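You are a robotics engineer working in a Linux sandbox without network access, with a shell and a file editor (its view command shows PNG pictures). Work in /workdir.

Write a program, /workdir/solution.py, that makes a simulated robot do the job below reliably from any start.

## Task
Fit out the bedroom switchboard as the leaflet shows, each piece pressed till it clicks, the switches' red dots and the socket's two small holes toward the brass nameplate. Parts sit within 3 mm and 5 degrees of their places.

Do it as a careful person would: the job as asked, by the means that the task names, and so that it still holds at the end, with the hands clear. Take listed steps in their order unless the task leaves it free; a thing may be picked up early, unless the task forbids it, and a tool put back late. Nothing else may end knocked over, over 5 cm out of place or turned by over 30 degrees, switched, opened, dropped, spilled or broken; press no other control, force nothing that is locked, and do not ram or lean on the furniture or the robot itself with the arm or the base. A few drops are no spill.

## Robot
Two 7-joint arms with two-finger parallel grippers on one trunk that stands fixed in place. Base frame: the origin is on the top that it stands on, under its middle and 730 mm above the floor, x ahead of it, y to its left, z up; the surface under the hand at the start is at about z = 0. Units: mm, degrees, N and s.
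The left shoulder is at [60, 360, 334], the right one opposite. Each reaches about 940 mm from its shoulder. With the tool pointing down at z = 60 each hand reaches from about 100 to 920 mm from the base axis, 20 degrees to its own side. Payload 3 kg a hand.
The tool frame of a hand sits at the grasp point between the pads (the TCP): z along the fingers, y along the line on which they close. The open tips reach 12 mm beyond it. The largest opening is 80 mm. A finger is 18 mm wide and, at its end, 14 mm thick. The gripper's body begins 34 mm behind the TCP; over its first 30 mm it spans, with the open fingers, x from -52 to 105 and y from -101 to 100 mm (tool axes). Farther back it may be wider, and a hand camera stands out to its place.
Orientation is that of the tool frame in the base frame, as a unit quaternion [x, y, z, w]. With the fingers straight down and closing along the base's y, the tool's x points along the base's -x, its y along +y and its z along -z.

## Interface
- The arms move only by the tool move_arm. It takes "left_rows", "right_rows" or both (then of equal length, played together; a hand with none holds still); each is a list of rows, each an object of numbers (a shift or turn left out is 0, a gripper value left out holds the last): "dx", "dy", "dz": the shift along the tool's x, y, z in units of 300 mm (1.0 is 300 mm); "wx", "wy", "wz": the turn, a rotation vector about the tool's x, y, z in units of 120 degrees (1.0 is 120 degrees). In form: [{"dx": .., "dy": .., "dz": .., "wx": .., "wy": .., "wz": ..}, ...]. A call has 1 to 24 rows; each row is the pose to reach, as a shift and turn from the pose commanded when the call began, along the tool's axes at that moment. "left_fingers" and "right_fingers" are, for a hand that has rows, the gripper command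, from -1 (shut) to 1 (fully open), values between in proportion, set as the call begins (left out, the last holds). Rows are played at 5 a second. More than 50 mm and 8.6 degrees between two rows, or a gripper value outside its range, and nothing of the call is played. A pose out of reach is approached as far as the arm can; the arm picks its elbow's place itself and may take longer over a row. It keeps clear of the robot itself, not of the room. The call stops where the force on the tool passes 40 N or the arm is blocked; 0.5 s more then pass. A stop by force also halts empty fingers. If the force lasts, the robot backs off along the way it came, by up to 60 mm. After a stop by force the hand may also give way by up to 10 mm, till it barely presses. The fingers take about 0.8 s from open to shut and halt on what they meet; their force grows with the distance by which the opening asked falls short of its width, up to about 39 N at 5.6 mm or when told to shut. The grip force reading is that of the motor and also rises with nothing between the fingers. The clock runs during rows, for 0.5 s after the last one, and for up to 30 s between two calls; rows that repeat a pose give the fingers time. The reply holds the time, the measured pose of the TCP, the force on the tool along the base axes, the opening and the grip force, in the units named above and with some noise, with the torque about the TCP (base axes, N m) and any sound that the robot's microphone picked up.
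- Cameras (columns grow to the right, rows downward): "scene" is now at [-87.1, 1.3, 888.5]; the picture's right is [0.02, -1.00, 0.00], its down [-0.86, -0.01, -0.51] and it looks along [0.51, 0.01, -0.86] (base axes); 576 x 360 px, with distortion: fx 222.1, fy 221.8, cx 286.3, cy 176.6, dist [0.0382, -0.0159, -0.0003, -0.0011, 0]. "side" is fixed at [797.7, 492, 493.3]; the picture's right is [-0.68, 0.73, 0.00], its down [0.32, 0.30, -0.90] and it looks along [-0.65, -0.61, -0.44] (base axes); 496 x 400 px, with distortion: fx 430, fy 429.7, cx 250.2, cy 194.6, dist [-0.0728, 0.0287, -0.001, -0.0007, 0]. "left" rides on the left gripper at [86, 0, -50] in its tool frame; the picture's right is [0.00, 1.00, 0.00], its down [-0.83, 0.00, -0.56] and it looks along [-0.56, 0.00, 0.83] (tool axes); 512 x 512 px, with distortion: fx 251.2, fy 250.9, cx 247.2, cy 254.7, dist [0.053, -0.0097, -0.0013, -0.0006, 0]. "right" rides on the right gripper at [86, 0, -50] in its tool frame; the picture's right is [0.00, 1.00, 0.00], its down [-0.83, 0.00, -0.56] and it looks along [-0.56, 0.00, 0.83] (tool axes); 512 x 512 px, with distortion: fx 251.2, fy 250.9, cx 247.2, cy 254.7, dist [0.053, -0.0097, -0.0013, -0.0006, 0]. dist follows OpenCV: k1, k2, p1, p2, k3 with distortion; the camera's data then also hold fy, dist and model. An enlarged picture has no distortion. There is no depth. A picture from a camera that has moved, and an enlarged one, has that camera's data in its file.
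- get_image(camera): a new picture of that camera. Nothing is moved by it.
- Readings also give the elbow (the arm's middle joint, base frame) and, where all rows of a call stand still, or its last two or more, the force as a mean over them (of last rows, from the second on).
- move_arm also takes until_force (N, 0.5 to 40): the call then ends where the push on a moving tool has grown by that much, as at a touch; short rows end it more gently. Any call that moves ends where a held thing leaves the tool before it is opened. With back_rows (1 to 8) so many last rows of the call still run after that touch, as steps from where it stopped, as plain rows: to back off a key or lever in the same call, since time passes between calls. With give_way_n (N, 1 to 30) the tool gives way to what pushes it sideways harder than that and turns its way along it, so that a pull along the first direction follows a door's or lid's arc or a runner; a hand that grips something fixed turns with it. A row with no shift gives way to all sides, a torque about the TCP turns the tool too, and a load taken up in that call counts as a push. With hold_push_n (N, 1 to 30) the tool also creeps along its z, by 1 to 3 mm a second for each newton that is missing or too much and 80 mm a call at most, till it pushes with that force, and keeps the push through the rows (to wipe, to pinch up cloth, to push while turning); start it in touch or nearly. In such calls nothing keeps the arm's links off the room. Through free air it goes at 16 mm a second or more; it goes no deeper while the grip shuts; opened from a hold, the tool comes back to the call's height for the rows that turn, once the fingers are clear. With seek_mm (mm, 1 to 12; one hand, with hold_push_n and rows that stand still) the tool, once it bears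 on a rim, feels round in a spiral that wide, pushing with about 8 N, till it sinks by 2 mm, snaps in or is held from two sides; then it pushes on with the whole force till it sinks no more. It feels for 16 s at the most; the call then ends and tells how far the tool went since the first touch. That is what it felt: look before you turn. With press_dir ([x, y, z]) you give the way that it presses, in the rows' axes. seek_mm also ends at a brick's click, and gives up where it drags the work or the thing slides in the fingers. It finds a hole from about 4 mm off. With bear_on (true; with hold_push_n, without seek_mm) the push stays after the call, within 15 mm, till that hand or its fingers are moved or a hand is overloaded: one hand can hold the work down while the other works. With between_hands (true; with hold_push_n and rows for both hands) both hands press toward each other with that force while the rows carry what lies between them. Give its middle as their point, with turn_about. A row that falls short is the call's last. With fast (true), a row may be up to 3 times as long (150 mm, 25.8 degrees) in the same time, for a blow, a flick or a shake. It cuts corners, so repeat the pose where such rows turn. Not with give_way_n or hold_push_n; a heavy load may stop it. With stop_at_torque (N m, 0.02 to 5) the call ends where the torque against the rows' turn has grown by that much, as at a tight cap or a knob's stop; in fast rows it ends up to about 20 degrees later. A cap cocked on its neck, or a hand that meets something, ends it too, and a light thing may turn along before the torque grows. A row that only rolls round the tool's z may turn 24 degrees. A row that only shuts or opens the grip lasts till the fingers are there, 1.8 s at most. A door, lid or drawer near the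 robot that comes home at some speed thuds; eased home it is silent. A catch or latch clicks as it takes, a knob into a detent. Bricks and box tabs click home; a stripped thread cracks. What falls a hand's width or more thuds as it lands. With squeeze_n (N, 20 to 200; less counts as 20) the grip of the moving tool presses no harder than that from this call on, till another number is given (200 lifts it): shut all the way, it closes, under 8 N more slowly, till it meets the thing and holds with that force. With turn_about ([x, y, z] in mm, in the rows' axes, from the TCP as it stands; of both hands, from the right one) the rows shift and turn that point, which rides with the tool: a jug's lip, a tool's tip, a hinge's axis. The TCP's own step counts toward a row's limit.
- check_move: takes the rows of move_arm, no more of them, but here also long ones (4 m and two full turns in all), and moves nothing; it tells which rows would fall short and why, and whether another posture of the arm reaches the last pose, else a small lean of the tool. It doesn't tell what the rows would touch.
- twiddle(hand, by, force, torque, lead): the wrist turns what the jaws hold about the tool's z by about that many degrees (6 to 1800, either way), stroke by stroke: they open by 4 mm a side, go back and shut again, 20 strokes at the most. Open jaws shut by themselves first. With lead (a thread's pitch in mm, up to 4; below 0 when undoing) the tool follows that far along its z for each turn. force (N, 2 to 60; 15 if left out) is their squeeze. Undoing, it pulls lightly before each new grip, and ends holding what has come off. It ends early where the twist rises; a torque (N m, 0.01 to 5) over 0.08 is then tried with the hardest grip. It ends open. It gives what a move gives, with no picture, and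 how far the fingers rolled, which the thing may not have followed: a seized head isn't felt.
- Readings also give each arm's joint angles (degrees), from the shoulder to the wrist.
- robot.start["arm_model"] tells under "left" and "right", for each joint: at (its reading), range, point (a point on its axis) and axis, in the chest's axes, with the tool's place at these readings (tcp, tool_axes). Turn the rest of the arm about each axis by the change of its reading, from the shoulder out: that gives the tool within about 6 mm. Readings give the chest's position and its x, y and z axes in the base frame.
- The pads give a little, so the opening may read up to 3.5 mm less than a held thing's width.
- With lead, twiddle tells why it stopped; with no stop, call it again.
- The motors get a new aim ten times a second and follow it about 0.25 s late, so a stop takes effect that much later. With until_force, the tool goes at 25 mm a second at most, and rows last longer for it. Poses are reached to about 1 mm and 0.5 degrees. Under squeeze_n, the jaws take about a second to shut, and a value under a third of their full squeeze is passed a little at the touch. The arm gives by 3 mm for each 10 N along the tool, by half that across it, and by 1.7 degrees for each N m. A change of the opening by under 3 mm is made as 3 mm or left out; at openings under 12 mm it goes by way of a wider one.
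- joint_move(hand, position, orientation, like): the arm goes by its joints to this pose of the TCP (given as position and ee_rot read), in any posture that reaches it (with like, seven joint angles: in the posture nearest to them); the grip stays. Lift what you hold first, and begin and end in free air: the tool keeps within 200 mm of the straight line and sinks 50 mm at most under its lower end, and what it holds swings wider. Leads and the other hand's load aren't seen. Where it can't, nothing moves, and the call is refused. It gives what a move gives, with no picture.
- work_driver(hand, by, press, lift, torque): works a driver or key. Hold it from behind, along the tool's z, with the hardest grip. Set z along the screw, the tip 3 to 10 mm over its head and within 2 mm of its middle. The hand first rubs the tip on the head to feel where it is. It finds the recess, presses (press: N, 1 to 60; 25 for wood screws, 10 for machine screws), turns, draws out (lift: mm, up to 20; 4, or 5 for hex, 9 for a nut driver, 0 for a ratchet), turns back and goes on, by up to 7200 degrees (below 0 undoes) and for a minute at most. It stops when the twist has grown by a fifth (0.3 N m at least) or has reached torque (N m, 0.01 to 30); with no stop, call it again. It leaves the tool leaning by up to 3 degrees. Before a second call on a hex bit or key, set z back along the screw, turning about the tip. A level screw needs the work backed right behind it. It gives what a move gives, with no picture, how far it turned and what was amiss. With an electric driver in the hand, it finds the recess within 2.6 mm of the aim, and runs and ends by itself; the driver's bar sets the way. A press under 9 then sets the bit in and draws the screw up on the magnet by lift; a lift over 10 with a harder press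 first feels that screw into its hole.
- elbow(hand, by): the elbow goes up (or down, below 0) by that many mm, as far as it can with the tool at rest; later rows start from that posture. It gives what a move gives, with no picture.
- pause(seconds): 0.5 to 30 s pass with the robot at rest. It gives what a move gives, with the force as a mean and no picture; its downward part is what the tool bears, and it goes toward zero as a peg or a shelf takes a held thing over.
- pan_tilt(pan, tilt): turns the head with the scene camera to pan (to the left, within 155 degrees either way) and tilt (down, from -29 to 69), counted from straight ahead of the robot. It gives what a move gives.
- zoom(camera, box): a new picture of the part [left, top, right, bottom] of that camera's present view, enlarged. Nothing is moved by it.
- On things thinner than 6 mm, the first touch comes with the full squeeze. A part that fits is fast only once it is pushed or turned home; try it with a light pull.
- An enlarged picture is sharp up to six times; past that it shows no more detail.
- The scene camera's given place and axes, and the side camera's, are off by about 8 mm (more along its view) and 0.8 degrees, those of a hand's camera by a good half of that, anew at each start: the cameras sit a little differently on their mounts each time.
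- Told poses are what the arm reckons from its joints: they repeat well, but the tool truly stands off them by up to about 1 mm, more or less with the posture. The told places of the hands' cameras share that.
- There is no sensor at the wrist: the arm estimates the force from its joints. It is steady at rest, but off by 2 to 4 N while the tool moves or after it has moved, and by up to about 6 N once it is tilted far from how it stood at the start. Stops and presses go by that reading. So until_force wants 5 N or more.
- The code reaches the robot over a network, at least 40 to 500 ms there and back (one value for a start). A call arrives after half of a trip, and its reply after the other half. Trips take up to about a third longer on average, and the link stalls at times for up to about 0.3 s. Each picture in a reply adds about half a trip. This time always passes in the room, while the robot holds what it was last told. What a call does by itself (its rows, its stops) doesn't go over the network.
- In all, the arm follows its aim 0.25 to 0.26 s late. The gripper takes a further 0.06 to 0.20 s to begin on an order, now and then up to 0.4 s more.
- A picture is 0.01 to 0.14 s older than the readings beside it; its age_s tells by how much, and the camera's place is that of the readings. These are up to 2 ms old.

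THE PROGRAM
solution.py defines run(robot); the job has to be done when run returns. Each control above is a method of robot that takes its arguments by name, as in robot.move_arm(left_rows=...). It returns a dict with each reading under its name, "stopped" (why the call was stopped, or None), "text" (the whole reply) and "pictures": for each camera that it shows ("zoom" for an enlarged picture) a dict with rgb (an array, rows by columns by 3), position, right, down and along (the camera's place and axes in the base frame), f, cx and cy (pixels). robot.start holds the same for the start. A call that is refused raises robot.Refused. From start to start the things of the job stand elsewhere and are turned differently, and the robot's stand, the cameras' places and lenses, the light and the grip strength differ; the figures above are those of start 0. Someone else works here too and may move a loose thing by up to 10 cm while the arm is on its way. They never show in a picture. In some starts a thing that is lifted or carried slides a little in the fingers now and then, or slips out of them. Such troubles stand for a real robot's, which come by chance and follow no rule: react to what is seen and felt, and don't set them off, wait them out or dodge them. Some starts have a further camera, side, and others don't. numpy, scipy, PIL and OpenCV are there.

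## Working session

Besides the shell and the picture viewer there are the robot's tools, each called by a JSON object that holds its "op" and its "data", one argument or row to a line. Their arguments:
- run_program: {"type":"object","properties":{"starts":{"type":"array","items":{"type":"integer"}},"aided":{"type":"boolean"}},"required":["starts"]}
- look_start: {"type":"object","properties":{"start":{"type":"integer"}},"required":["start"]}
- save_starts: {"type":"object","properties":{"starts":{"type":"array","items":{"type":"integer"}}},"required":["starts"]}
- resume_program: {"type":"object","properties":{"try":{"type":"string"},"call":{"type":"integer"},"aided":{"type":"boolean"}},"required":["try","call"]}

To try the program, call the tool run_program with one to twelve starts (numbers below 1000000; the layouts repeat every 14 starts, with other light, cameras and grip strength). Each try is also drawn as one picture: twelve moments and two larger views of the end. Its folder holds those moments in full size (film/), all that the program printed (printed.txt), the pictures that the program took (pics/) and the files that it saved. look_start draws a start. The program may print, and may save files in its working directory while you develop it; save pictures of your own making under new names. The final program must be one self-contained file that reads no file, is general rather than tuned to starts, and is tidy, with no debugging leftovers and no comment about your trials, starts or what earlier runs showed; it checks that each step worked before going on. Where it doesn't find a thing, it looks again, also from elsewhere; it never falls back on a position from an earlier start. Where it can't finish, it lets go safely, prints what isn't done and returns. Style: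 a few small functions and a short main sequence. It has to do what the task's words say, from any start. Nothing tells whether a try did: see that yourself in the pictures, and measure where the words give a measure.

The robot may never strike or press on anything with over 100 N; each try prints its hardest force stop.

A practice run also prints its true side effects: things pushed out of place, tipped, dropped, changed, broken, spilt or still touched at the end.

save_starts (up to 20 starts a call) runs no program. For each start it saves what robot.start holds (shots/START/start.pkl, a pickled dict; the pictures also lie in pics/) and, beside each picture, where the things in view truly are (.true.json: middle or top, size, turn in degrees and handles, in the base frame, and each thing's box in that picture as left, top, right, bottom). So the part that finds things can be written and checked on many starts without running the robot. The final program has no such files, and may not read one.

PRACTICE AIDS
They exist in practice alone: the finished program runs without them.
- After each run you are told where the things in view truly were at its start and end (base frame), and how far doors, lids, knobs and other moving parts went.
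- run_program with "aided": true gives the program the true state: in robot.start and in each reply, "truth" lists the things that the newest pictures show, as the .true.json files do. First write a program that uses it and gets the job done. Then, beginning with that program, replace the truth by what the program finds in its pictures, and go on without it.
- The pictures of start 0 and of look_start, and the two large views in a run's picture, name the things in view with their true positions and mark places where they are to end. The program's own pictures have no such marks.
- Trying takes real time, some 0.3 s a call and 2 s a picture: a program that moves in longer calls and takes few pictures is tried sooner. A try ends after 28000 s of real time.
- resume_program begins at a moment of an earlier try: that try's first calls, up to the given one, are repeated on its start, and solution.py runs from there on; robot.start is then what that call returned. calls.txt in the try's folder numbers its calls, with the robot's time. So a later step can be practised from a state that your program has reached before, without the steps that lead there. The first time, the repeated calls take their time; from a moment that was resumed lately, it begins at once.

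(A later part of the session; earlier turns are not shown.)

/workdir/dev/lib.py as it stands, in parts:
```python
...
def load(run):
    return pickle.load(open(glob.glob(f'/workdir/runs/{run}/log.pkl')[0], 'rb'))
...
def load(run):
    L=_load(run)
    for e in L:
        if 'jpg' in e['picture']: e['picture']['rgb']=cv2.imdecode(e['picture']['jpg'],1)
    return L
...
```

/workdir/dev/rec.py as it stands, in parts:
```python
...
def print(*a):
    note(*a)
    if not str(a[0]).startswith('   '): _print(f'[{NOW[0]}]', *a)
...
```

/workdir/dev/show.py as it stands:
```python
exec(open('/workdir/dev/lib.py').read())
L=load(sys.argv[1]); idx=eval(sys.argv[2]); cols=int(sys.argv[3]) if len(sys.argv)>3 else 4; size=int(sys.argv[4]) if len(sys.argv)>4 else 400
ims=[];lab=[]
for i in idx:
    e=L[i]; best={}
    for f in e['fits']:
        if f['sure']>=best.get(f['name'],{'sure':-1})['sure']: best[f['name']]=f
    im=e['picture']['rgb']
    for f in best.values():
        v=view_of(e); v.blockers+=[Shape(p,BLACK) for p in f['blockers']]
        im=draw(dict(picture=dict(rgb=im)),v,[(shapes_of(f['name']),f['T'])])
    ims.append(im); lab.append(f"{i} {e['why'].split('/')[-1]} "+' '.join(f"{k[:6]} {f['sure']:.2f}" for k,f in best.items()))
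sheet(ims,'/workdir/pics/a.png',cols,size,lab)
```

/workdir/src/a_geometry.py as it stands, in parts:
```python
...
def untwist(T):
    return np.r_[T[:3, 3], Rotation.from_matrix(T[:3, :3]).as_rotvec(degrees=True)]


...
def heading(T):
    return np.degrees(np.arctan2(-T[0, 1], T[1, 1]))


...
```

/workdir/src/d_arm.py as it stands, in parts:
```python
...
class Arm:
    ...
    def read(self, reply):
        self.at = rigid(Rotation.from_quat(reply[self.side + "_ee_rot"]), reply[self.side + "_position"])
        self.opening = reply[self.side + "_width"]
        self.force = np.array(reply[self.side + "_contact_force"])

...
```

{"op": "run_program", "data": {
  "starts": [0,1,6,10],
  "aided": true
}}

```text
start 0: the program ran to its end; ended at 872 s after 403 calls; force stops 0; side effects: none; picture: runs/010_start0/film.png
truly, at the start (base frame, mm): empty switchboard middle [210.0, -84.0, 26.0], turned -91.0 degrees; indicator module middle [380.0, 245.0, 26.0], turned -90.0 degrees; bell module middle [210.0, 205.0, 26.0], turned -90.0 degrees; socket module middle [295.0, 255.0, 24.0], turned -90.0 degrees; regulator module middle [295.0, 155.0, 29.0], turned -90.0 degrees; switch module middle [210.0, 275.0, 27.0], turned -90.0 degrees; switch module middle [210.0, 135.0, 27.0], turned 90.0 degrees; switch module middle [380.0, 165.0, 27.0], turned -90.0 degrees; cover frame middle [306.0, -314.0, 21.0], turned 4.0 degrees; fan knob middle [253.0, -414.0, 17.0], turned -86.0 degrees; night light middle [398.0, -403.0, 45.0], turned -86.0 degrees; switchboard leaflet middle [557.0, -19.0, 133.0], turned -89.0 degrees; cover board middle [309.0, -359.0, 13.0], turned -86.0 degrees; module board middle [295.0, 205.0, 4.0], turned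 -90.0 degrees
truly, at the end (base frame, mm): empty switchboard middle [210.0, -85.0, 26.0], turned -90.0 degrees; indicator module middle [211.0, 7.0, 50.0], turned -90.0 degrees; bell module middle [210.0, -108.0, 50.0], turned 90.0 degrees; socket module middle [210.0, -50.0, 48.0], turned -90.0 degrees; regulator module middle [210.0, -165.0, 53.0], turned 89.0 degrees; switch module middle [210.0, -131.0, 51.0], turned -91.0 degrees; switch module middle [210.0, -85.0, 51.0], turned -90.0 degrees; switch module middle [211.0, -16.0, 51.0], turned -90.0 degrees; cover frame middle [306.0, -314.0, 21.0], turned 4.0 degrees; fan knob middle [253.0, -414.0, 17.0], turned -86.0 degrees; night light middle [398.0, -403.0, 45.0], turned -86.0 degrees; cover board middle [309.0, -359.0, 13.0], turned -86.0 degrees
[313] Setback: no frame was found within reach.
[345] Setback: no frame was found within reach.
[373] Setback: no frame was found within reach.
[402] Setback: no frame was found within reach.
[403] Done: 7
[403] views 134 sim 872s real 1727s cpu 199s

start 1: the program ran to its end; ended at 401 s after 191 calls; force stops 1, the hardest at 40 N; side effects: none; picture: runs/010_start1/film.png
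truly, at the start (base frame, mm): empty switchboard middle [209.0, 20.0, 26.0], turned -103.0 degrees; indicator module middle [373.0, 359.0, 26.0], turned -85.0 degrees; bell module middle [207.0, 304.0, 26.0], turned -85.0 degrees; socket module middle [287.0, 362.0, 24.0], turned -85.0 degrees; regulator module middle [296.0, 262.0, 29.0], turned -85.0 degrees; switch module middle [201.0, 374.0, 27.0], turned -85.0 degrees; switch module middle [213.0, 235.0, 27.0], turned 95.0 degrees; switch module middle [380.0, 279.0, 27.0], turned -85.0 degrees; cover frame middle [317.0, -238.0, 21.0], turned 11.0 degrees; fan knob middle [277.0, -343.0, 17.0], turned -79.0 degrees; night light middle [419.0, -315.0, 45.0], turned -79.0 degrees; switchboard leaflet middle [596.0, 38.0, 133.0], turned -91.0 degrees; cover board middle [326.0, -283.0, 13.0], turned -79.0 degrees; module board middle [292.0, 312.0, 4.0], turned -85.0 degrees
truly, at the end (base frame, mm): empty switchboard middle [209.0, 20.0, 26.0], turned -103.0 degrees; indicator module middle [230.0, 109.0, 50.0], turned 77.0 degrees; bell module middle [344.0, -1.0, 18.0], turned 168.0 degrees; socket module middle [216.0, 53.0, 48.0], turned -103.0 degrees; regulator module middle [190.0, -59.0, 53.0], turned 77.0 degrees; switch module middle [201.0, 374.0, 27.0], turned -85.0 degrees; switch module middle [213.0, 235.0, 27.0], turned 95.0 degrees; switch module middle [380.0, 279.0, 27.0], turned -85.0 degrees; cover frame middle [317.0, -238.0, 21.0], turned 11.0 degrees; fan knob middle [277.0, -343.0, 17.0], turned -79.0 degrees; night light middle [419.0, -315.0, 45.0], turned -79.0 degrees; cover board middle [326.0, -283.0, 13.0], turned -79.0 degrees
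[143] Setback: the right hand did not get where it was sent.
[188] Setback: the right hand did not get where it was sent.
[189] Setback: the right hand did not get where it was sent.
[190] Setback: the right hand did not get where it was sent.
[191] Traceback (most recent call last):
  File "solution.py", line 1018, in run
    try: _run(Spy(robot))
         ~~~~^^^^^^^^^^^^
  File "solution.py", line 952, in run
    arm.park()
    ~~~~~~~~^^
  File "solution.py", line 501, in park
    self.travel(hand_pose(self.shoulder[0] + 200, self.shoulder[1] + self.sign * 330, 260, self.sign * 30))
    ~~~~~~~~~~~^^^^^^^^^^^^^^^^^^^^^^^^^^^^^^^^^^^^^^^^^^^^^^^^^^^^^^^^^^^^^^^^^^^^^^^^^^^^^^^^^^^^^^^^^^^^
  File "solution.py", line 485, in travel
    raise Setback(f"the {self.side} hand did not get where it was sent")
<run_path>.Setback: the right hand did not get where it was sent

[191] views 68 sim 401s real 825s cpu 102s

start 6: the program ran to its end; ended at 504 s after 203 calls; force stops 1, the hardest at 40 N; side effects: none; picture: runs/010_start6/film.png
truly, at the start (base frame, mm): empty switchboard middle [217.0, -129.0, 26.0], turned -80.0 degrees; indicator module middle [365.0, 240.0, 26.0], turned -81.0 degrees; bell module middle [204.0, 174.0, 26.0], turned -81.0 degrees; socket module middle [280.0, 236.0, 24.0], turned -81.0 degrees; regulator module middle [295.0, 138.0, 29.0], turned -81.0 degrees; switch module middle [193.0, 243.0, 27.0], turned -81.0 degrees; switch module middle [215.0, 105.0, 27.0], turned 99.0 degrees; switch module middle [378.0, 161.0, 27.0], turned -81.0 degrees; cover frame middle [299.0, -395.0, 21.0], turned 8.0 degrees; fan knob middle [253.0, -498.0, 17.0], turned -82.0 degrees; night light middle [396.0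, -477.0, 45.0], turned -82.0 degrees; cover board middle [305.0, -440.0, 13.0], turned -82.0 degrees; switchboard leaflet middle [585.0, -205.0, 133.0], turned -87.0 degrees
truly, at the end (base frame, mm): empty switchboard middle [253.0, -680.0, 28.0], turned -111.0 degrees; indicator module middle [365.0, 240.0, 26.0], turned -81.0 degrees; bell module middle [204.0, 174.0, 26.0], turned -81.0 degrees; socket module middle [266.0, -649.0, 52.0], turned -111.0 degrees; regulator module middle [346.0, -120.0, 21.0], turned 102.0 degrees; switch module middle [193.0, 243.0, 27.0], turned -81.0 degrees; switch module middle [215.0, 105.0, 27.0], turned 99.0 degrees; switch module middle [378.0, 161.0, 27.0], turned -81.0 degrees; cover frame middle [299.0, -395.0, 21.0], turned 8.0 degrees; fan knob middle [253.0, -498.0, 17.0], turned -82.0 degrees; night light middle [396.0, -477.0, 45.0], turned -82.0 degrees; cover board middle [305.0, -440.0, 13.0], turned -82.0 degrees
[97] Setback: the switchboard is not where it was.
[135] Setback: no regulator was found within reach.
[168] Setback: no regulator was found within reach.
[202] Setback: no regulator was found within reach.
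[203] Done: 1
[203] views 101 sim 504s real 1073s cpu 203s

start 10: the program ran to its end; ended at 510 s after 172 calls; force stops 0; side effects: none; picture: runs/010_start10/film.png
truly, at the start (base frame, mm): empty switchboard middle [216.0, -18.0, 26.0], turned -91.0 degrees; indicator module middle [362.0, 324.0, 26.0], turned -82.0 degrees; bell module middle [199.0, 262.0, 26.0], turned -82.0 degrees; socket module middle [276.0, 323.0, 24.0], turned -82.0 degrees; regulator module middle [289.0, 223.0, 29.0], turned -82.0 degrees; switch module middle [189.0, 331.0, 27.0], turned -82.0 degrees; switch module middle [208.0, 192.0, 27.0], turned 98.0 degrees; switch module middle [372.0, 244.0, 27.0], turned -82.0 degrees; cover frame middle [334.0, -254.0, 21.0], turned -8.0 degrees; fan knob middle [260.0, -339.0, 17.0], turned -98.0 degrees; night light middle [404.0, -361.0, 45.0], turned -98.0 degrees; switchboard leaflet middle [590.0, -30.0, 133.0], turned -90.0 degrees; cover board middle [327.0, -299.0, 13.0], turned -98.0 degrees; module board middle [283.0, 273.0, 4.0], turned -82.0 degrees
truly, at the end (base frame, mm): empty switchboard middle [216.0, -18.0, 26.0], turned -91.0 degrees; indicator module middle [362.0, 324.0, 26.0], turned -82.0 degrees; bell module middle [199.0, 262.0, 26.0], turned -82.0 degrees; socket module middle [251.0, 273.0, 24.0], turned -82.0 degrees; regulator module middle [289.0, 223.0, 29.0], turned -82.0 degrees; switch module middle [189.0, 331.0, 27.0], turned -82.0 degrees; switch module middle [208.0, 192.0, 27.0], turned 98.0 degrees; switch module middle [372.0, 244.0, 27.0], turned -82.0 degrees; cover frame middle [334.0, -254.0, 21.0], turned -8.0 degrees; fan knob middle [260.0,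 -339.0, 17.0], turned -98.0 degrees; night light middle [404.0, -361.0, 45.0], turned -98.0 degrees
[63] Setback: the socket is not where it was.
[100] Setback: no socket was found within reach.
[136] Setback: no socket was found within reach.
[171] Setback: no socket was found within reach.
[172] Done: 0
[172] views 96 sim 510s real 1013s cpu 207s
```

```bash
cd /workdir && grep -n "" runs/010_start6/trace.txt | sed -n 1,70p | cut -c1-220
```

```text
1:[6 t7]   v1 run/find_board board0 sure 0.97 moved [ 0.1  0.3  0.5  0.   0.2 -0. ] at [ 211.2 -131.7    5. ] -81.0
2:[9 t22]   v2 run/calibrate board0 sure 1.00 moved [ 3.4 -1.7 -0.1 -0.1  0.1  0.5] at [ 214.6 -133.5   -0.1] -80.5
3:[11 t25]   v3 run/calibrate board0 sure 0.98 moved [ 3.4  1.2 -0.1  0.1  0.1  0. ] at [ 218.8 -131.5   -0.1] -80.5
4:[13 t28]   v4 run/calibrate board0 sure 0.99 moved [ 0.1 -0.3 -0.3  0.2  0.  -0. ] at [ 216.  -129.6   -0.3] -80.2
5:[15 t32]   v5 run/calibrate board0 sure 1.00 moved [-0.5  0.1  0.1  0.1  0.2 -0. ] at [ 215.7 -129.6    0.1] -79.7
6:[19 t45]   v6 run/calibrate board0 sure 0.99 moved [-2.9 -2.1  4.7 -0.2  0.2 -1.5] at [ 213.1 -132.     4.7] -81.0
7:[21 t48]   v7 run/calibrate board0 sure 0.97 moved [-1.8  2.3 -0.8  0.1 -0.1 -0. ] at [ 213.5 -128.4   -0.8] -81.0
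8:[23 t52]   v8 run/calibrate board0 sure 1.00 moved [-0.8  0.5 -0.5  0.   0.1 -0. ] at [ 216.  -127.7   -0.5] -80.6
9:[25 t55]   v9 run/calibrate board0 sure 0.99 moved [ 0.1 -0.2  0.8 -0.   0.3  0. ] at [ 216.9 -127.1    0.8] -81.2
10:[60 t141] MOVE socket [278.7 237.4   8.7] right w45 yaw 8 lean 7 -> seat 8
11:[62 t151]   v31 run/pick socket sure 1.00 moved [ 1.  -1.3 -0.7 -0.   0.   1.9] at [279.7 236.1   8. ] -80.3
12:[64 t155]   v32 run/pick socket sure 1.00 moved [ 0.1 -0.3  0.1  0.  -0.   0.1] at [279.7 235.8   8.1] -80.3
13:[67 t159]   v33 run/pick socket sure 1.00 moved [ 0.1 -0.8  0.1  0.   0.  -0.2] at [279.7 235.2   8. ] -80.1
14:[69 t163]   v34 insert/line_up socket sure 0.98 moved [-0.1  0.4 -0.5 -0.  -0.1 -0. ] at [209.3 -91.4  90.6] -81.7
15:[69 t163]   v34 insert/line_up board0 sure 1.00 moved [ 2.6  1.1 -0.1  0.  -0.   1.9] at [ 217.1 -128.9   -0.1] -79.7
16:[72 t166]   v35 insert/line_up socket sure 0.97 moved [ 0.3 -0.2  0.5  0.   0.1 -0. ] at [210.9 -94.6  56. ] -79.7
17:[72 t166]   v35 insert/line_up board0 sure 0.98 moved [ 0.1 -0.4 -0.1  0.1  0.   0. ] at [ 216.8 -129.1   -0.2] -79.7
18:[76 t171]    entry [-0.5  0.4 21.8 -0.2  0.  -0.1]
19:[77 t174]     stopped: row 12 (right hand): TOUCH | heard: snap [212.3, -94.0, 67.4] [-0.6, -0.2, -7.3] 44.2
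20:[77 t174]    in [-0.3 -0.2  0.2 -0.2  0.  -0.1]
21:[79 t176]     stopped: row 1 (right hand): the force on the tool passed its limit at 40 N (the readings are from after the stop) | heard: None [212.2, -94.2, 67.1] [0.1, 0.0, -1.6] 59.2
22:[81 t178] MOVE regulator [292.1 137.8   8. ] left w45 yaw -172 lean -0 -> seat 10
23:[85 t191]   v37 run/pick regulator sure 0.97 moved [ 3.1  0.5 -0.1  0.   0.2  0. ] at [295.2 138.2   7.9] 97.8
24:[87 t194]   v38 run/pick regulator sure 0.98 moved [ 0.5  0.1  0.6  0.   0.1 -0.1] at [295.7 138.4   8.4] 97.8
25:[94 t203]   v39 run/pick regulator sure 0.96 moved [-0.2 -0.4 -0.1  0.   0.   0.7] at [295.5 138.2   8.5] 97.1
26:[97 t211]   v40 insert/line_up regulator sure 0.98 moved [-0.9 -0.4  0.2 -0.   0.   0.1] at [ 233.5 -208.3   87.5] -79.5
27:[97 t211]   v40 insert/line_up board1 sure 0.07 moved [ 8.4  2.4 -2.6 -0.1  0.1 -2.4] at [ 224.  -136.3   -2.7] -82.1
28:[97 t211] Setback: the switchboard is not where it was.
29:[99 t217]     stopped: row 10 (left hand): TOUCH | heard: None [344.4, -119.7, 34.3] [0.2, -0.9, 0.9] 44.2
30:[104 t222]   v42 survey/find_board board1 sure 0.95 moved [ 0.2 -0.4 -0.1 -0.   0.   0. ] at [633.8 237.   -0.3] 50.2
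31:[113 t254]     stopped:  | heard: thud [379.0, -359.8, 249.4] [-0.9, 0.3, -1.8] 80.0
32:[135 t313] Setback: no regulator was found within reach.
33:[168 t405] Setback: no regulator was found within reach.
34:[202 t498] Setback: no regulator was found within reach.
35:[203 t504] Done: 1
36:[203 t504] views 101 sim 504s real 1073s cpu 203s
```

View /workdir/runs/010_start6/film.png

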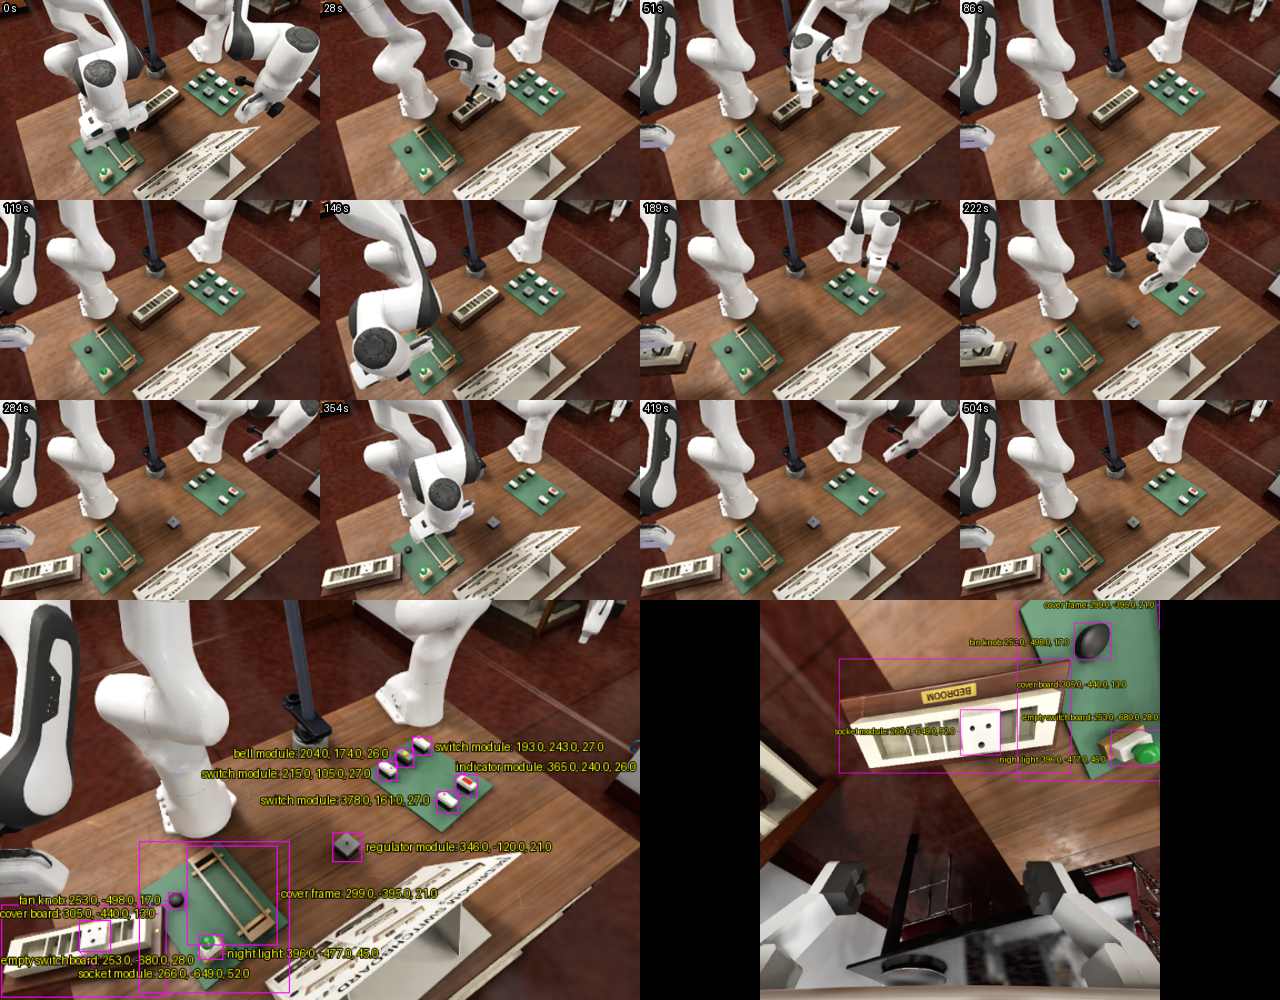

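```bash
cd /workdir && sed -n 74,90p runs/010_start6/calls.txt | cut -c1-400; ls runs/010_start6; cat > /tmp/e.py <<'E'
exec(open('/workdir/dev/lib.py').read())
ERR,SN=pickle.load(open(f'/workdir/runs/{sys.argv[1]}/state.pkl','rb'))
a,b=int(sys.argv[2]),int(sys.argv[3])
for e in ERR:
    if a<=e['call']<=b: print(e['call'],e['side'],e['why'],e['ok'],e['n'],'aim',e['aim'][:3,3],'at',e['at'][:3,3],'err',untwist(inv(e['aim'])@e['at']),'F',e['force'],e['options'])
E
cp /tmp/e.py dev/err.py; python3 dev/err.py 010_start6 72 90; python3 dev/show.py 010_start6 "[33,34,35,36]" 4 400
```

```text
74 168.9 s move_arm
75 170.0 s move_arm
76 171.1 s move_arm
77 174.3 s move_arm
78 175.2 s move_arm
79 176.5 s move_arm
80 178.0 s move_arm
81 178.3 s zoom
82 183.2 s move_arm
83 188.7 s move_arm
84 190.8 s move_arm
85 191.0 s zoom
86 194.4 s move_arm
87 194.6 s zoom
88 196.1 s move_arm
89 197.3 s move_arm
90 198.4 s move_arm
calls.txt
film
film.png
log.pkl
pics
printed.txt
solution.py
state.pkl
trace.txt
73 right insert/settle True 3 aim [212.41 -94.25  89.24] at [212.8 -93.8  89.1] err [-0.48  0.38  0.08 -0.03  0.24  0.05] F [-1.7 -2.  -1.5] {}
74 right insert/settle True 2 aim [212.03 -94.7   89.38] at [212.  -94.8  89. ] err [-0.01 -0.09  0.38  0.2   0.16  0.12] F [-1.6 -1.9 -2.2] {}
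75 right insert/settle True 2 aim [212.44 -94.16  89.62] at [212.5 -94.   89.9] err [-0.05  0.15 -0.29  0.12 -0.29  0.17] F [-1.4 -1.9 -2.6] {}
76 right insert/settle True 2 aim [212.35 -94.41  88.96] at [212.8 -93.7  89. ] err [-0.56  0.62 -0.11  0.09 -0.04  0.22] F [-1.6 -1.9 -1.8] {}
77 right insert/feel False 12 aim [212.3 -94.   67.4] at [212.3 -94.   67.4] err [ 0. -0.  0. -0. -0.  0.] F [-0.6 -0.2 -7.3] {'until_force': 10}
78 right insert/press True 1 aim [212.3 -94.   67.4] at [212.1 -94.2  67.2] err [ 0.2  -0.16  0.23 -0.11 -0.01 -0.01] F [-0.6  0.  -6.6] {}
79 right release/grip False 5 aim [212.2 -94.2  67.1] at [212.2 -94.2  67.1] err [ 0.  0.  0. -0.  0. -0.] F [ 0.1  0.  -1.6] {}
80 right press/release True 4 aim [212.2 -94.2 112.1] at [211.2 -94.1 110.6] err [ 0.75  0.28  1.62 -0.35 -0.03  0.09] F [-0.8 -0.8 -6.1] {}
82 right park/travel True 20 aim [ 260.  -689.9  260. ] at [ 258.8 -690.5  256.6] err [ 0.74 -1.12  3.4  -0.39 -0.13  0.02] F [-1.1  0.1 -6.4] {}
84 left pick/travel True 31 aim [292.14 137.87 107.02] at [293.1 138.1 105.6] err [ 0.98 -0.1   1.42  0.38  0.1  -0.01] F [-1.5 -0.5  0.5] {}
86 left pick/feel True 13 aim [295.33 138.33  48.89] at [296.4 138.9  47.3] err [ 1.15 -0.42  1.58  0.23  0.31 -0.08] F [ 1.8 -0.7  0.7] {'until_force': 8}
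88 left pick/feel True 3 aim [295.91 138.43  42.45] at [296.8 138.7  40.9] err [ 0.93 -0.15  1.54  0.18  0.37 -0.13] F [0.1 0.2 0.5] {'until_force': 8}
89 left pick/settle True 3 aim [295.91 138.43  42.45] at [296.7 138.7  40.9] err [ 0.83 -0.16  1.54  0.18  0.37 -0.01] F [0.1 0.  0.3] {}
90 left pick/settle True 2 aim [295.13 138.17  44.  ] at [296.  139.   42.8] err [ 0.99 -0.71  1.18  0.04  0.49 -0.03] F [-0.9 -1.4  0.2] {}
```

View /workdir/pics/a.png

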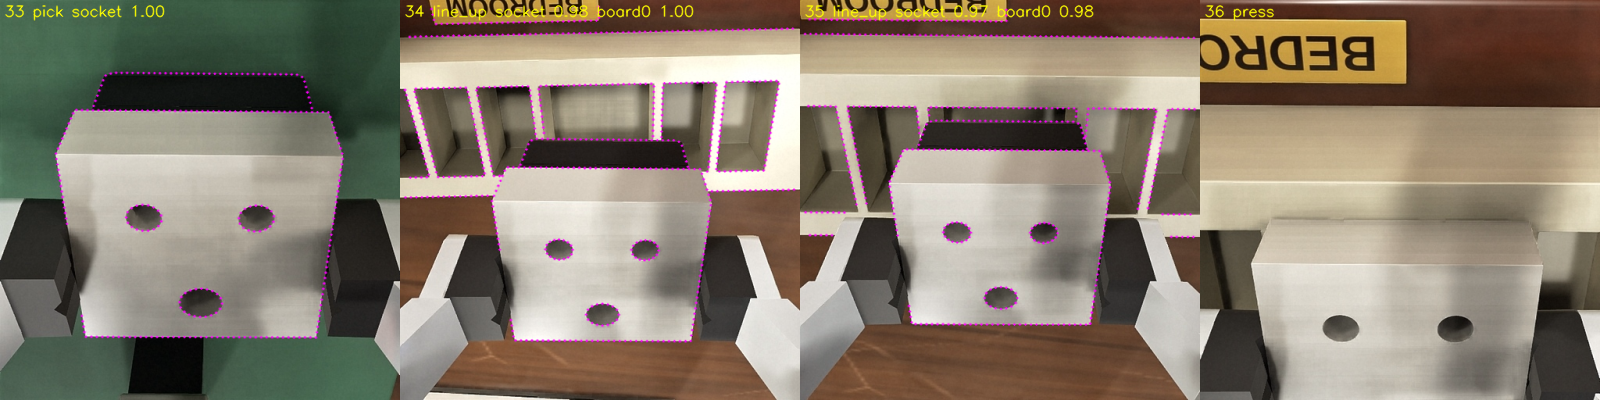

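```bash
cd /workdir && python3 - <<'E'
exec(open('/workdir/dev/lib.py').read())
L=load('010_start6'); print([ (i,L[i]['opening']) for i in (33,35,36)])
E
echo; sed -n 10,200p runs/010_start1/trace.txt | cut -c1-200 | grep -v "  v.* run/pick" | head -70
```

```text
[(33, 44.2), (35, 44.2), (36, 44.2)]

[25 t55]   v9 run/calibrate board0 sure 1.00 moved [-0.4 -0.  -0.  -0.2  0.  -0. ] at [208.4  20.1  -0. ] -102.8
[59 t138] MOVE socket [286.8 362.4   8.7] right w45 yaw 95 lean 0 -> seat 77
[73 t164]   v33 insert/line_up socket sure 0.95 moved [-0.1  0.   0.1 -0.  -0.1  0. ] at [216.6  54.   89.9] -102.8
[73 t164]   v33 insert/line_up board0 sure 0.99 moved [-0.6  1.2  0.4 -0.1 -0.  -0.8] at [209.   20.6   0.4] -103.7
[76 t167]   v34 insert/line_up socket sure 0.92 moved [-0.  -0.1 -0.4 -0.  -0.1  0. ] at [217.9  54.2  56.8] -103.8
[76 t167]   v34 insert/line_up board0 sure 0.98 moved [ 0.   0.1  0.1 -0.1  0.   0.1] at [209.   20.6   0.5] -103.7
[80 t171]    entry [ 0.1  0.5 21.5  0.   0.3 -0.1]
[81 t175]     stopped: row 13 (right hand): TOUCH | heard: None [216.7, 53.6, 67.8] [0.3, -0.3, 0.4] 44.7
[81 t175]    in [ 0.2  0.6  1.6 -0.1  0.2 -0.1]
[82 t176]    press 1.4 [-0.3 -3.4 10.7] False
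[83 t177]     stopped:  | heard: snap [216.4, 53.5, 66.4] [-0.8, -3.5, 11.3] 44.7
[83 t177]    press 0.2 [-0.8 -3.5 11.3] True
[87 t181] MOVE regulator [296.2 263.    7.7] right w45 yaw 95 lean -0 -> seat -104
[97 t198]   v39 insert/line_up regulator sure 0.93 moved [ 1.   1.3 -0.  -0.2 -0.7  0.1] at [191.4 -57.7  90.1] -103.8
[97 t198]   v39 insert/line_up board1 sure 1.00 moved [-0.1  0.2  0.7  0.   0.  -0.1] at [209.4  20.6   1.2] -103.7
[100 t202]   v40 insert/line_up regulator sure 0.92 moved [ 0.3  0.1 -0.2 -0.   0.3 -0. ] at [190.5 -56.9  57.2] -103.7
[100 t202]   v40 insert/line_up board1 sure 1.00 moved [-0.2  0.  -0.2  0.   0.  -0. ] at [209.5  20.8   1. ] -103.7
[102 t204]    entry [-0.  -0.2 22.2 -0.   0.1  0. ]
[103 t207]     stopped: row 12 (right hand): TOUCH | heard: None [189.9, -58.8, 67.9] [0.3, -1.9, 3.1] 44.1
[103 t207]    in [-0.   0.1  1.   0.1  0.   0. ]
[104 t208]    press 0.7 [-0.6 -6.3 18.6] False
[105 t209]     stopped:  | heard: snap [189.6, -59.3, 66.5] [-1.4, -8.3, 21.0] 44.1
[105 t209]    press -0.4 [-1.4 -8.3 21. ] True
[109 t213] MOVE indicator [372.5 360.7   8.2] left w45 yaw 95 lean 7 -> seat -104
[125 t246]   v45 insert/line_up indicator sure 0.88 moved [ 1.5 -0.4  0.4 -0.1  0.4  0.1] at [229.9 111.5  91.1] -103.8
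[125 t246]   v45 insert/line_up board2 sure 0.97 moved [ 0.8 -0.9 -0.7  0.  -0.1  0.8] at [209.6  20.    0.4] -103.0
[128 t249]   v46 insert/line_up indicator sure 0.89 moved [ 0.2 -0.2 -0.  -0.   0.3  0. ] at [229.2 109.1  58.3] -103.0
[128 t249]   v46 insert/line_up board2 sure 0.95 moved [ 0.2 -0.4  0.   0.  -0.1 -0. ] at [209.2  19.8   0.5] -103.0
[130 t251]    entry [ 0.4  0.2 22.3  0.1 -0.1 -0. ]
[131 t254]     stopped: row 11 (left hand): TOUCH | heard: None [229.2, 106.1, 73.6] [-2.4, -1.0, -0.3] 44.0
[131 t254]    in [ 0.3 -0.5  5.9 -0.   0.1  0. ]
[132 t255]    press 5.9 [-2.4  0.   4.3] False
[133 t256]    press 5.8 [-2.   1.9 10.4] False
[134 t258]    press 3.7 [-2.9  1.6 11.2] False
[135 t259]    press 3.4 [-4.4  3.6 18.6] False
[136 t260]     stopped:  | heard: snap [229.4, 106.2, 68.1] [-3.0, 1.8, 10.8] 44.0
[136 t260]    press 0.4 [-3.   1.8 10.8] True
[140 t265] MOVE bell [206.5 304.8   7.1] right w22.3 yaw -174 lean -30 -> [345.   0.   0.] 77
[143 t276]     stopped: row 7 (right hand): the force on the tool passed its limit at 40 N (the readings are from after the stop) | heard: None [515.3, -145.8, 170.6] [-0.1, -1.9, 0.6] 36.1
[143 t276] Setback: the right hand did not get where it was sent.
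[147 t285]   v49 survey/find_board board3 sure 0.87 moved [ 0.1  0.2 -0.2  0.  -0.  -0. ] at [207.8  20.    0.3] -102.7
[147 t285]   v49 survey/find_board board3 sure 0.44 moved [ 0.1  0.3 -0.3  0.1 -0.   0. ] at [207.8  20.1   0.2] 77.3
[173 t364] MOVE bell [206.7 304.7   7.1] right w22.3 yaw -174 lean -30 -> [345.   0.   0.] 77
[183 t387]   v67 run/set_down bell sure 0.99 moved [-1.1 -0.   0.4 -0.  -0.4  0. ] at [344.8   1.2  20.3] -12.5
[185 t390]     stopped: row 5 (right hand): TOUCH | heard: None [341.6, -6.8, 37.4] [-0.5, -0.8, 2.1] 21.1
[187 t394] MOVE bell [345.   0.   0.] left w45 yaw -13 lean -0 -> seat -103
[188 t399] Setback: the right hand did not get where it was sent.
[189 t399] Setback: the right hand did not get where it was sent.
[190 t400] Setback: the right hand did not get where it was sent.
[191 t401] Traceback (most recent call last):
  File "solution.py", line 1018, in run
    try: _run(Spy(robot))
         ~~~~^^^^^^^^^^^^
  File "solution.py", line 952, in run
    arm.park()
    ~~~~~~~~^^
  File "solution.py", line 501, in park
    self.travel(hand_pose(self.shoulder[0] + 200, self.shoulder[1] + self.sign * 330, 260, self.sign * 30))
    ~~~~~~~~~~~^^^^^^^^^^^^^^^^^^^^^^^^^^^^^^^^^^^^^^^^^^^^^^^^^^^^^^^^^^^^^^^^^^^^^^^^^^^^^^^^^^^^^^^^^^^^
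  File "solution.py", line 485, in travel
    raise Setback(f"the {self.side} hand did not get where it was sent")
<run_path>.Setback: the right hand did not get where it was sent

[191 t401] views 68 sim 401s real 825s cpu 102s
```

```bash
cd /workdir && sed -n 10,200p runs/010_start10/trace.txt | cut -c1-200 | head -30; python3 - <<'E'
exec(open('/workdir/dev/lib.py').read())
L=load('010_start10')
for i,e in enumerate(L):
    if i>=30 and i<66: print(i,e['call'],e['side'],e['why'],e['at'][:3,3],[(f['name'],round(f['sure'],2),f['T'][:3,3].round().tolist()) for f in e['fits']][:6])
E
```

```text
[58 t174] MOVE socket [278.8 322.4   7.8] right w45 yaw -172 lean 0 -> seat 179
[61 t188]   v29 run/pick socket sure 1.00 moved [-2.4 -1.4  0.3  0.   0.1  0.2] at [276.4 321.    8.1] -81.8
[63 t192]   v30 run/pick socket sure 0.16 moved [-7.2 -4.3 -7.8 -0.2 -0.5  0.4] at [269.2 316.6   0.3] -81.4
[63 t192]   v30 run/pick socket sure 0.18 moved [-6.5 -3.9 -6.8 -0.  -0.6  0.3] at [269.9 317.    1.4] 8.5
[63 t192]   v30 run/pick socket sure 0.17 moved [-6.5 -3.9 -6.9 -0.2 -0.6  0.4] at [269.9 317.1   1.3] 98.6
[63 t192]   v30 run/pick socket sure 0.19 moved [-5.6 -3.2 -5.4 -0.1 -0.3  0.2] at [270.8 317.7   2.8] -171.6
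[63 t192] Setback: the socket is not where it was.
[100 t298] Setback: no socket was found within reach.
[136 t398] Setback: no socket was found within reach.
[171 t501] Setback: no socket was found within reach.
[172 t510] Done: 0
[172 t510] views 96 sim 510s real 1013s cpu 207s
30 63 right run/pick [276.3 321.1  49.2] [('socket', np.float64(0.16), [269.0, 317.0, 0.0]), ('socket', np.float64(0.18), [270.0, 317.0, 1.0]), ('socket', np.float64(0.17), [270.0, 317.0, 1.0]), ('socket', np.float64(0.19), [271.0, 318.0, 3.0])]
31 67 left find_board/lookout [369.4 -30.3 250.3] [('board0', np.float64(0.96), [218.0, -19.0, 0.0])]
32 69 left survey/lookout [369.2 290.2 249.8] [('socket', np.float64(0.2), [291.0, 222.0, 7.0]), ('socket', np.float64(0.2), [291.0, 222.0, 7.0]), ('socket', np.float64(0.2), [291.0, 222.0, 7.0]), ('socket', np.float64(0.2), [291.0, 222.0, 7.0]), ('socket', np.float64(0.2), [252.0, 273.0, 10.0]), ('socket', np.float64(0.2), [252.0, 273.0, 10.0])]
33 70 left survey/search [369.2 290.2 249.8] [('socket', np.float64(1.0), [253.0, 273.0, 9.0])]
34 71 left survey/search [369.2 290.2 249.8] [('regulator', np.float64(0.98), [291.0, 224.0, 7.0])]
35 72 left survey/search [369.2 290.2 249.8] [('indicator', np.float64(1.0), [363.0, 325.0, 9.0])]
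36 73 left survey/search [369.2 290.2 249.8] [('bell', np.float64(0.81), [200.0, 261.0, 7.0])]
37 74 left survey/search [369.2 290.2 249.8] [('switch', np.float64(1.0), [190.0, 331.0, 8.0])]
38 75 left survey/search [369.2 290.2 249.8] [('switch', np.float64(0.85), [374.0, 245.0, 8.0]), ('switch', np.float64(0.2), [374.0, 245.0, 8.0])]
39 76 left survey/search [369.2 290.2 249.8] [('switch', np.float64(0.74), [210.0, 192.0, 8.0]), ('switch', np.float64(0.29), [210.0, 192.0, 8.0])]
40 79 right survey/lookout [ 379.9 -358.5  250.3] [('frame', np.float64(0.49), [311.0, -254.0, 18.0]), ('frame', np.float64(0.51), [363.0, -265.0, 15.0]), ('frame', np.float64(0.22), [349.0, -432.0, 15.0]), ('frame', np.float64(0.33), [271.0, -250.0, 14.0]), ('knob', np.float64(0.94), [260.0, -341.0, 8.0]), ('light', np.float64(1.0), [404.0, -361.0, 11.0])]
41 80 right survey/search [ 379.9 -358.5  250.3] [('frame', np.float64(0.4), [364.0, -265.0, 15.0])]
42 81 right survey/search [ 379.9 -358.5  250.3] [('knob', np.float64(0.88), [260.0, -341.0, 8.0])]
43 82 right survey/search [ 379.9 -358.5  250.3] [('light', np.float64(0.99), [404.0, -360.0, 11.0])]
44 85 left survey/lookout [369.5 -30.5 249.8] [('frame', np.float64(0.47), [315.0, -251.0, 16.0]), ('frame', np.float64(0.61), [367.0, -258.0, 15.0]), ('frame', np.float64(0.29), [276.0, -241.0, 15.0]), ('frame', np.float64(0.43), [364.0, -265.0, -0.0]), ('frame', np.float64(0.5), [311.0, -260.0, 2.0]), ('frame', np.float64(0.22), [276.0, -23.0, -0.0])]
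45 86 left survey/search [369.5 -30.5 249.8] [('frame', np.float64(0.37), [368.0, -258.0, 15.0])]
46 88 left survey/lookout [369.8 290.3 249.7] []
47 91 right survey/lookout [ 380.3 -360.5  250.3] [('frame', np.float64(0.58), [353.0, -258.0, 17.0]), ('frame', np.float64(0.26), [312.0, -252.0, 16.0]), ('frame', np.float64(0.16), [349.0, -435.0, 14.0]), ('frame', np.float64(0.32), [266.0, -246.0, 15.0]), ('frame', 0.0, [764.0, 61.0, -0.0]), ('frame', np.float64(0.2), [752.0, -462.0, 1.0])]
48 92 right survey/search [ 380.3 -360.5  250.3] [('frame', np.float64(0.33), [353.0, -258.0, 17.0])]
49 95 left survey/lookout [419.6 479.6 249.6] [('frame', np.float64(0.26), [451.0, 230.0, 16.0]), ('frame', np.float64(0.32), [444.0, 272.0, 17.0])]
50 98 right survey/lookout [ 420.9 -519.6  251. ] [('frame', np.float64(0.54), [330.0, -256.0, 16.0]), ('frame', np.float64(0.34), [200.0, -670.0, 17.0]), ('frame', np.float64(0.28), [379.0, -661.0, 15.0]), ('frame', np.float64(0.35), [245.0, -670.0, 17.0]), ('frame', np.float64(0.64), [334.0, -246.0, 1.0])]
51 99 right survey/search [ 420.9 -519.6  251. ] [('frame', np.float64(0.32), [331.0, -256.0, 16.0])]
52 100 right survey/search [ 420.9 -519.6  251. ] [('frame', np.float64(0.37), [334.0, -247.0, 1.0])]
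53 103 left find_board/lookout [369.8 -30.1 249.9] [('board0', np.float64(0.96), [217.0, -19.0, 0.0])]
54 105 left survey/lookout [369.8 290.2 249.9] [('socket', np.float64(0.2), [291.0, 222.0, 8.0]), ('socket', np.float64(0.2), [291.0, 222.0, 7.0]), ('socket', np.float64(0.2), [291.0, 222.0, 8.0]), ('socket', np.float64(0.2), [291.0, 222.0, 7.0]), ('socket', np.float64(0.2), [252.0, 273.0, 10.0]), ('socket', np.float64(0.2), [252.0, 273.0, 10.0])]
55 106 left survey/search [369.8 290.2 249.9] [('socket', np.float64(1.0), [252.0, 273.0, 9.0])]
56 107 left survey/search [369.8 290.2 249.9] [('regulator', np.float64(0.96), [291.0, 224.0, 7.0])]
57 108 left survey/search [369.8 290.2 249.9] [('indicator', np.float64(1.0), [363.0, 325.0, 8.0])]
58 109 left survey/search [369.8 290.2 249.9] [('bell', np.float64(0.81), [200.0, 261.0, 7.0])]
59 110 left survey/search [369.8 290.2 249.9] [('switch', np.float64(1.0), [190.0, 331.0, 8.0])]
60 111 left survey/search [369.8 290.2 249.9] [('switch', np.float64(0.85), [374.0, 245.0, 8.0]), ('switch', np.float64(0.2), [374.0, 246.0, 8.0])]
61 112 left survey/search [369.8 290.2 249.9] [('switch', np.float64(0.75), [210.0, 192.0, 8.0]), ('switch', np.float64(0.29), [210.0, 192.0, 8.0])]
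62 115 right survey/lookout [ 380.3 -359.8  250.1] [('frame', np.float64(0.49), [306.0, -251.0, 16.0]), ('frame', np.float64(0.51), [354.0, -260.0, 18.0]), ('frame', np.float64(0.19), [348.0, -436.0, 14.0]), ('frame', np.float64(0.33), [266.0, -246.0, 16.0]), ('knob', np.float64(0.81), [260.0, -341.0, 8.0]), ('light', np.float64(1.0), [404.0, -361.0, 11.0])]
63 116 right survey/search [ 380.3 -359.8  250.1] [('frame', np.float64(0.3), [354.0, -260.0, 19.0])]
64 117 right survey/search [ 380.3 -359.8  250.1] [('knob', np.float64(0.86), [260.0, -340.0, 8.0])]
65 118 right survey/search [ 380.3 -359.8  250.1] [('light', np.float64(1.0), [404.0, -360.0, 11.0])]
```

```bash
cd /workdir && grep -E "MOVE|stopped|Setback|press|entry| in " runs/010_start0/trace.txt | cut -c1-170; python3 - <<'E'
exec(open('/workdir/dev/lib.py').read())
for r in ('010_start0','010_start1','010_start6','010_start10'):
    ERR,SN=pickle.load(open(f'/workdir/runs/{r}/state.pkl','rb'))
    for s in (SN[0],SN[-1]): print(r,s['call'],s['done'],[(k,p[:3,3].round().tolist(),round(heading(p))) for k,p in s['loose'] if k=='frame'], len(s['loose']))
E
python3 dev/err.py 010_start1 183 192; python3 dev/err.py 010_start1 140 146
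```

```text
[61 t145] MOVE socket [294.8 255.9   9.1] right w45 yaw -0 lean 0 -> seat -1
[74 t173]    entry [-0.2 -0.4 21.7 -0.2  0.  -0.1]
[75 t177]     stopped: row 13 (right hand): TOUCH | heard: None [211.8, -49.6, 66.6] [-0.1, -3.0, 3.3] 44.3
[75 t177]    in [-0.8  0.1  1.2 -0.1 -0.1 -0.1]
[76 t178]    press 1.0 [-0.8 -4.8 12.3] False
[77 t180]     stopped:  | heard: snap [211.2, -49.9, 65.5] [-3.4, -6.3, 20.6] 44.3
[77 t180]    press 0.1 [-3.4 -6.3 20.6] True
[81 t184] MOVE regulator [294.1 155.4   7.5] left w45 yaw 180 lean -0 -> seat 1
[104 t228]    entry [-0.4  0.2 22.7  0.2  0.  -0.3]
[105 t231]    in [ 0.2 -0.   1.9  0.1  0.  -0.3]
[106 t232]    press 1.7 [-0.9  0.9  8.7] False
[107 t234]    press 1.6 [-1.2  2.7 13.3] False
[108 t235]    press 1.5 [-1.9  4.9 18.1] False
[109 t237]     stopped:  | heard: snap [209.6, -163.9, 66.3] [-2.7, 7.2, 21.3] 44.3
[109 t237]    press 0.4 [-2.7  7.2 21.3] True
[113 t241] MOVE indicator [379.8 245.    7.5] left w45 yaw -90 lean -0 -> seat -91
[133 t272]    entry [-0.4  0.1 22.   0.1 -0.1  0.1]
[134 t274]     stopped: row 10 (left hand): TOUCH | heard: None [211.0, 9.5, 71.6] [-1.5, -0.9, 3.3] 44.3
[134 t274]    in [-0.   0.2  6.3  0.2 -0.1  0.1]
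[135 t276]    press 6.3 [-2.   0.3  7.3] False
[136 t277]    press 6.1 [-2.5  2.2 13.5] False
[137 t278]    press 5.4 [-3.   3.5 16.7] False
[138 t280]    press 1.9 [-3.   2.6 12.9] False
[139 t281]     stopped:  | heard: snap [211.5, 9.3, 65.8] [-4.0, 2.7, 14.0] 44.3
[139 t281]    press 0.5 [-4.   2.7 14. ] True
[143 t286] MOVE bell [209.  206.    6.4] right w45 yaw 89 lean -0 -> [345. -60.   0.] -1
[160 t321]     stopped: row 5 (right hand): TOUCH | heard: None [342.7, -59.5, 30.6] [0.2, 1.2, 0.3] 44.3
[162 t325] MOVE bell [345. -60.   0.] left w45 yaw -1 lean -0 -> seat -91
[183 t362]    entry [ 0.3 -0.2 21.3  0.2 -0.1  0.1]
[184 t365]     stopped: row 11 (left hand): TOUCH | heard: None [210.3, -107.7, 71.5] [-0.5, 1.3, 0.5] 44.3
[184 t365]    in [-0.2  0.4  5.6  0.2 -0.1  0.1]
[185 t366]    press 5.6 [-1.   4.3  3.7] False
[186 t368]    press 5.6 [-1.6  3.9  7.9] False
[187 t369]    press 5.5 [-2.2  6.  13. ] False
[188 t370]    press 3.1 [-2.   5.2 11.3] False
[189 t372]    press 1.8 [-3.1  6.9 15.5] False
[190 t373]     stopped:  | heard: snap [210.4, -108.2, 66.2] [-2.7, 7.1, 16.6] 44.3
[190 t373]    press 0.3 [-2.7  7.1 16.6] True
[194 t377] MOVE switch [379.1 165.3   8.1] left w45 yaw -90 lean 0 -> seat -91
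[212 t404]    entry [ 0.5  0.1 21.3 -0.4  0.   0.1]
[213 t407]     stopped: row 10 (left hand): TOUCH | heard: None [210.8, -15.2, 72.0] [-3.9, -0.1, 1.1] 44.3
[213 t407]    in [-0.1 -0.3  6.2 -0.4  0.   0.1]
[214 t409]    press 6.2 [-4.1  1.1  4.7] False
[215 t410]    press 6.1 [-4.8  2.8 10.4] False
[216 t411]    press 5.1 [-5.1  3.7 14.8] False
[217 t413]    press 3.0 [-5.   3.3 12.5] False
[218 t414]     stopped:  | heard: snap [210.9, -15.3, 66.4] [-4.7, 3.2, 12.1] 44.3
[218 t414]    press 0.6 [-4.7  3.2 12.1] True
[222 t419] MOVE switch [208.9 136.1   8.2] right w45 yaw 90 lean 0 -> [345. -60.   0.] -1
[235 t449]     stopped: row 6 (right hand): TOUCH | heard: None [343.4, -60.4, 30.0] [1.4, 0.9, 0.6] 44.3
[237 t453] MOVE switch [345. -60.   0.] left w45 yaw -1 lean -0 -> seat -91
[252 t482]    entry [-0.2  0.3 22.1  0.1 -0.2 -0. ]
[253 t486]     stopped: row 11 (left hand): TOUCH | heard: None [210.5, -86.1, 71.7] [-0.5, -0.1, 0.1] 44.3
[253 t486]    in [ 0.4  0.4  5.4  0.1 -0.2 -0. ]
[254 t487]    press 5.4 [-1.2  1.7  6.3] False
[255 t488]    press 5.2 [-1.8  3.4 11.8] False
[256 t490]    press 4.7 [-2.   4.4 15.3] False
[257 t491]    press 1.3 [-2.2  2.9 10.1] False
[258 t492]     stopped:  | heard: snap [210.7, -86.4, 66.4] [-2.7, 3.6, 12.3] 44.3
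[258 t492]    press 0.1 [-2.7  3.6 12.3] True
[262 t497] MOVE switch [209.8 276.3   8.1] right w22.3 yaw 180 lean -15 -> [345. -60.   0.] 179
[280 t535]     stopped: row 4 (right hand): TOUCH | heard: None [346.2, -59.8, 30.9] [1.6, 0.0, 2.3] 21.2
[282 t538] MOVE switch [345. -60.   0.] left w45 yaw -91 lean -0 -> seat -91
[303 t576]    entry [-0.5 -0.3 22.5  0.2  0.2 -0.3]
[304 t579]     stopped: row 11 (left hand): TOUCH | heard: None [210.3, -130.7, 72.1] [-1.0, 1.4, 1.0] 44.3
[304 t579]    in [-0.4 -0.1  6.   0.2  0.2 -0.3]
[305 t580]    press 6.0 [-1.1  2.   4.5] False
[306 t581]    press 5.9 [-1.7  4.   9.9] False
[307 t583]    press 5.6 [-2.   6.  15.1] False
[308 t584]    press 3.1 [-1.9  5.4 13. ] False
[309 t585]     stopped:  | heard: snap [210.4, -130.9, 66.4] [-2.2, 4.9, 11.6] 44.3
[309 t585]    press 0.3 [-2.2  4.9 11.6] True
[313 t590] Setback: no frame was found within reach.
[345 t674] Setback: no frame was found within reach.
[373 t767] Setback: no frame was found within reach.
[402 t864] Setback: no frame was found within reach.
010_start0 61 0 [] 9
010_start0 402 7 [] 2
010_start1 59 0 [] 9
010_start1 187 3 [] 6
010_start6 60 0 [] 9
010_start6 202 1 [('frame', [277.0, -399.0, 16.0], 9)] 9
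010_start10 58 0 [] 9
010_start10 171 0 [] 9
184 right set_down/feel True 5 aim [342.3   -6.51  40.91] at [341.6  -7.2  41.5] err [ 0.42  0.52 -0.92  0.08 -0.38 -0.13] F [-1.  -0.8  0.7] {'until_force': 8}
185 right set_down/feel False 7 aim [341.6  -6.8  37.4] at [341.6  -6.8  37.4] err [ 0.  0.  0. -0.  0. -0.] F [-0.5 -0.8  2.1] {'until_force': 6}
186 right release/grip True 5 aim [341.6  -6.8  37.4] at [341.6  -6.8  37.4] err [ 0.  0.  0. -0.  0. -0.] F [-0.7 -0.7  1.6] {}
187 right set_down/release True 4 aim [341.6  -6.8  82.4] at [341.6  -6.4  81.8] err [-0.04  0.09  0.71  0.08  0.11 -0.04] F [-0.5 -1.7  1.3] {}
188 right park/travel True 23 aim [ 259.8 -690.   260. ] at [ 415.7 -399.   203. ] err [ 10.49 329.96  57.    -5.31 -13.41 -48.32] F [-0.5  0.4  0.6] {}
189 right park/travel True 1 aim [ 259.8 -690.   260. ] at [ 415.7 -398.9  203.1] err [ 10.54 330.05  56.9   -5.31 -13.41 -48.32] F [-0.4  0.3  1.1] {}
190 right park/travel True 1 aim [ 259.8 -690.   260. ] at [ 415.7 -398.9  203.1] err [ 10.54 330.05  56.9   -5.31 -13.41 -48.32] F [-0.5  0.3  1.1] {}
191 right park/travel True 1 aim [ 259.8 -690.   260. ] at [ 415.7 -398.9  203.1] err [ 10.54 330.05  56.9   -5.31 -13.41 -48.32] F [-0.3  0.4  1.1] {}
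141 left park/travel True 23 aim [259.8 690.  260. ] at [260.9 691.2 258.7] err [-1.55  0.49  1.3   0.25 -0.05  0.09] F [ 0.3 -1.3  1.4] {}
143 right pick/travel False 36 aim [ 515.3 -145.8  170.6] at [ 515.3 -145.8  170.6] err [ 0.  0.  0.  0. -0. -0.] F [-0.1 -1.9  0.6] {}
144 right park/travel True 19 aim [ 259.8 -690.   260. ] at [ 258.7 -690.6  260.1] err [ 0.65 -1.07 -0.1  -0.17 -0.19  0.13] F [0.3 0.8 0.5] {}
145 left lookout/travel True 20 aim [370. -30. 250.] at [369.4 -29.8 249.6] err [ 0.43  0.2   0.58 -0.04  0.04  0.23] F [-0.3 -0.2 -0.5] {}
```

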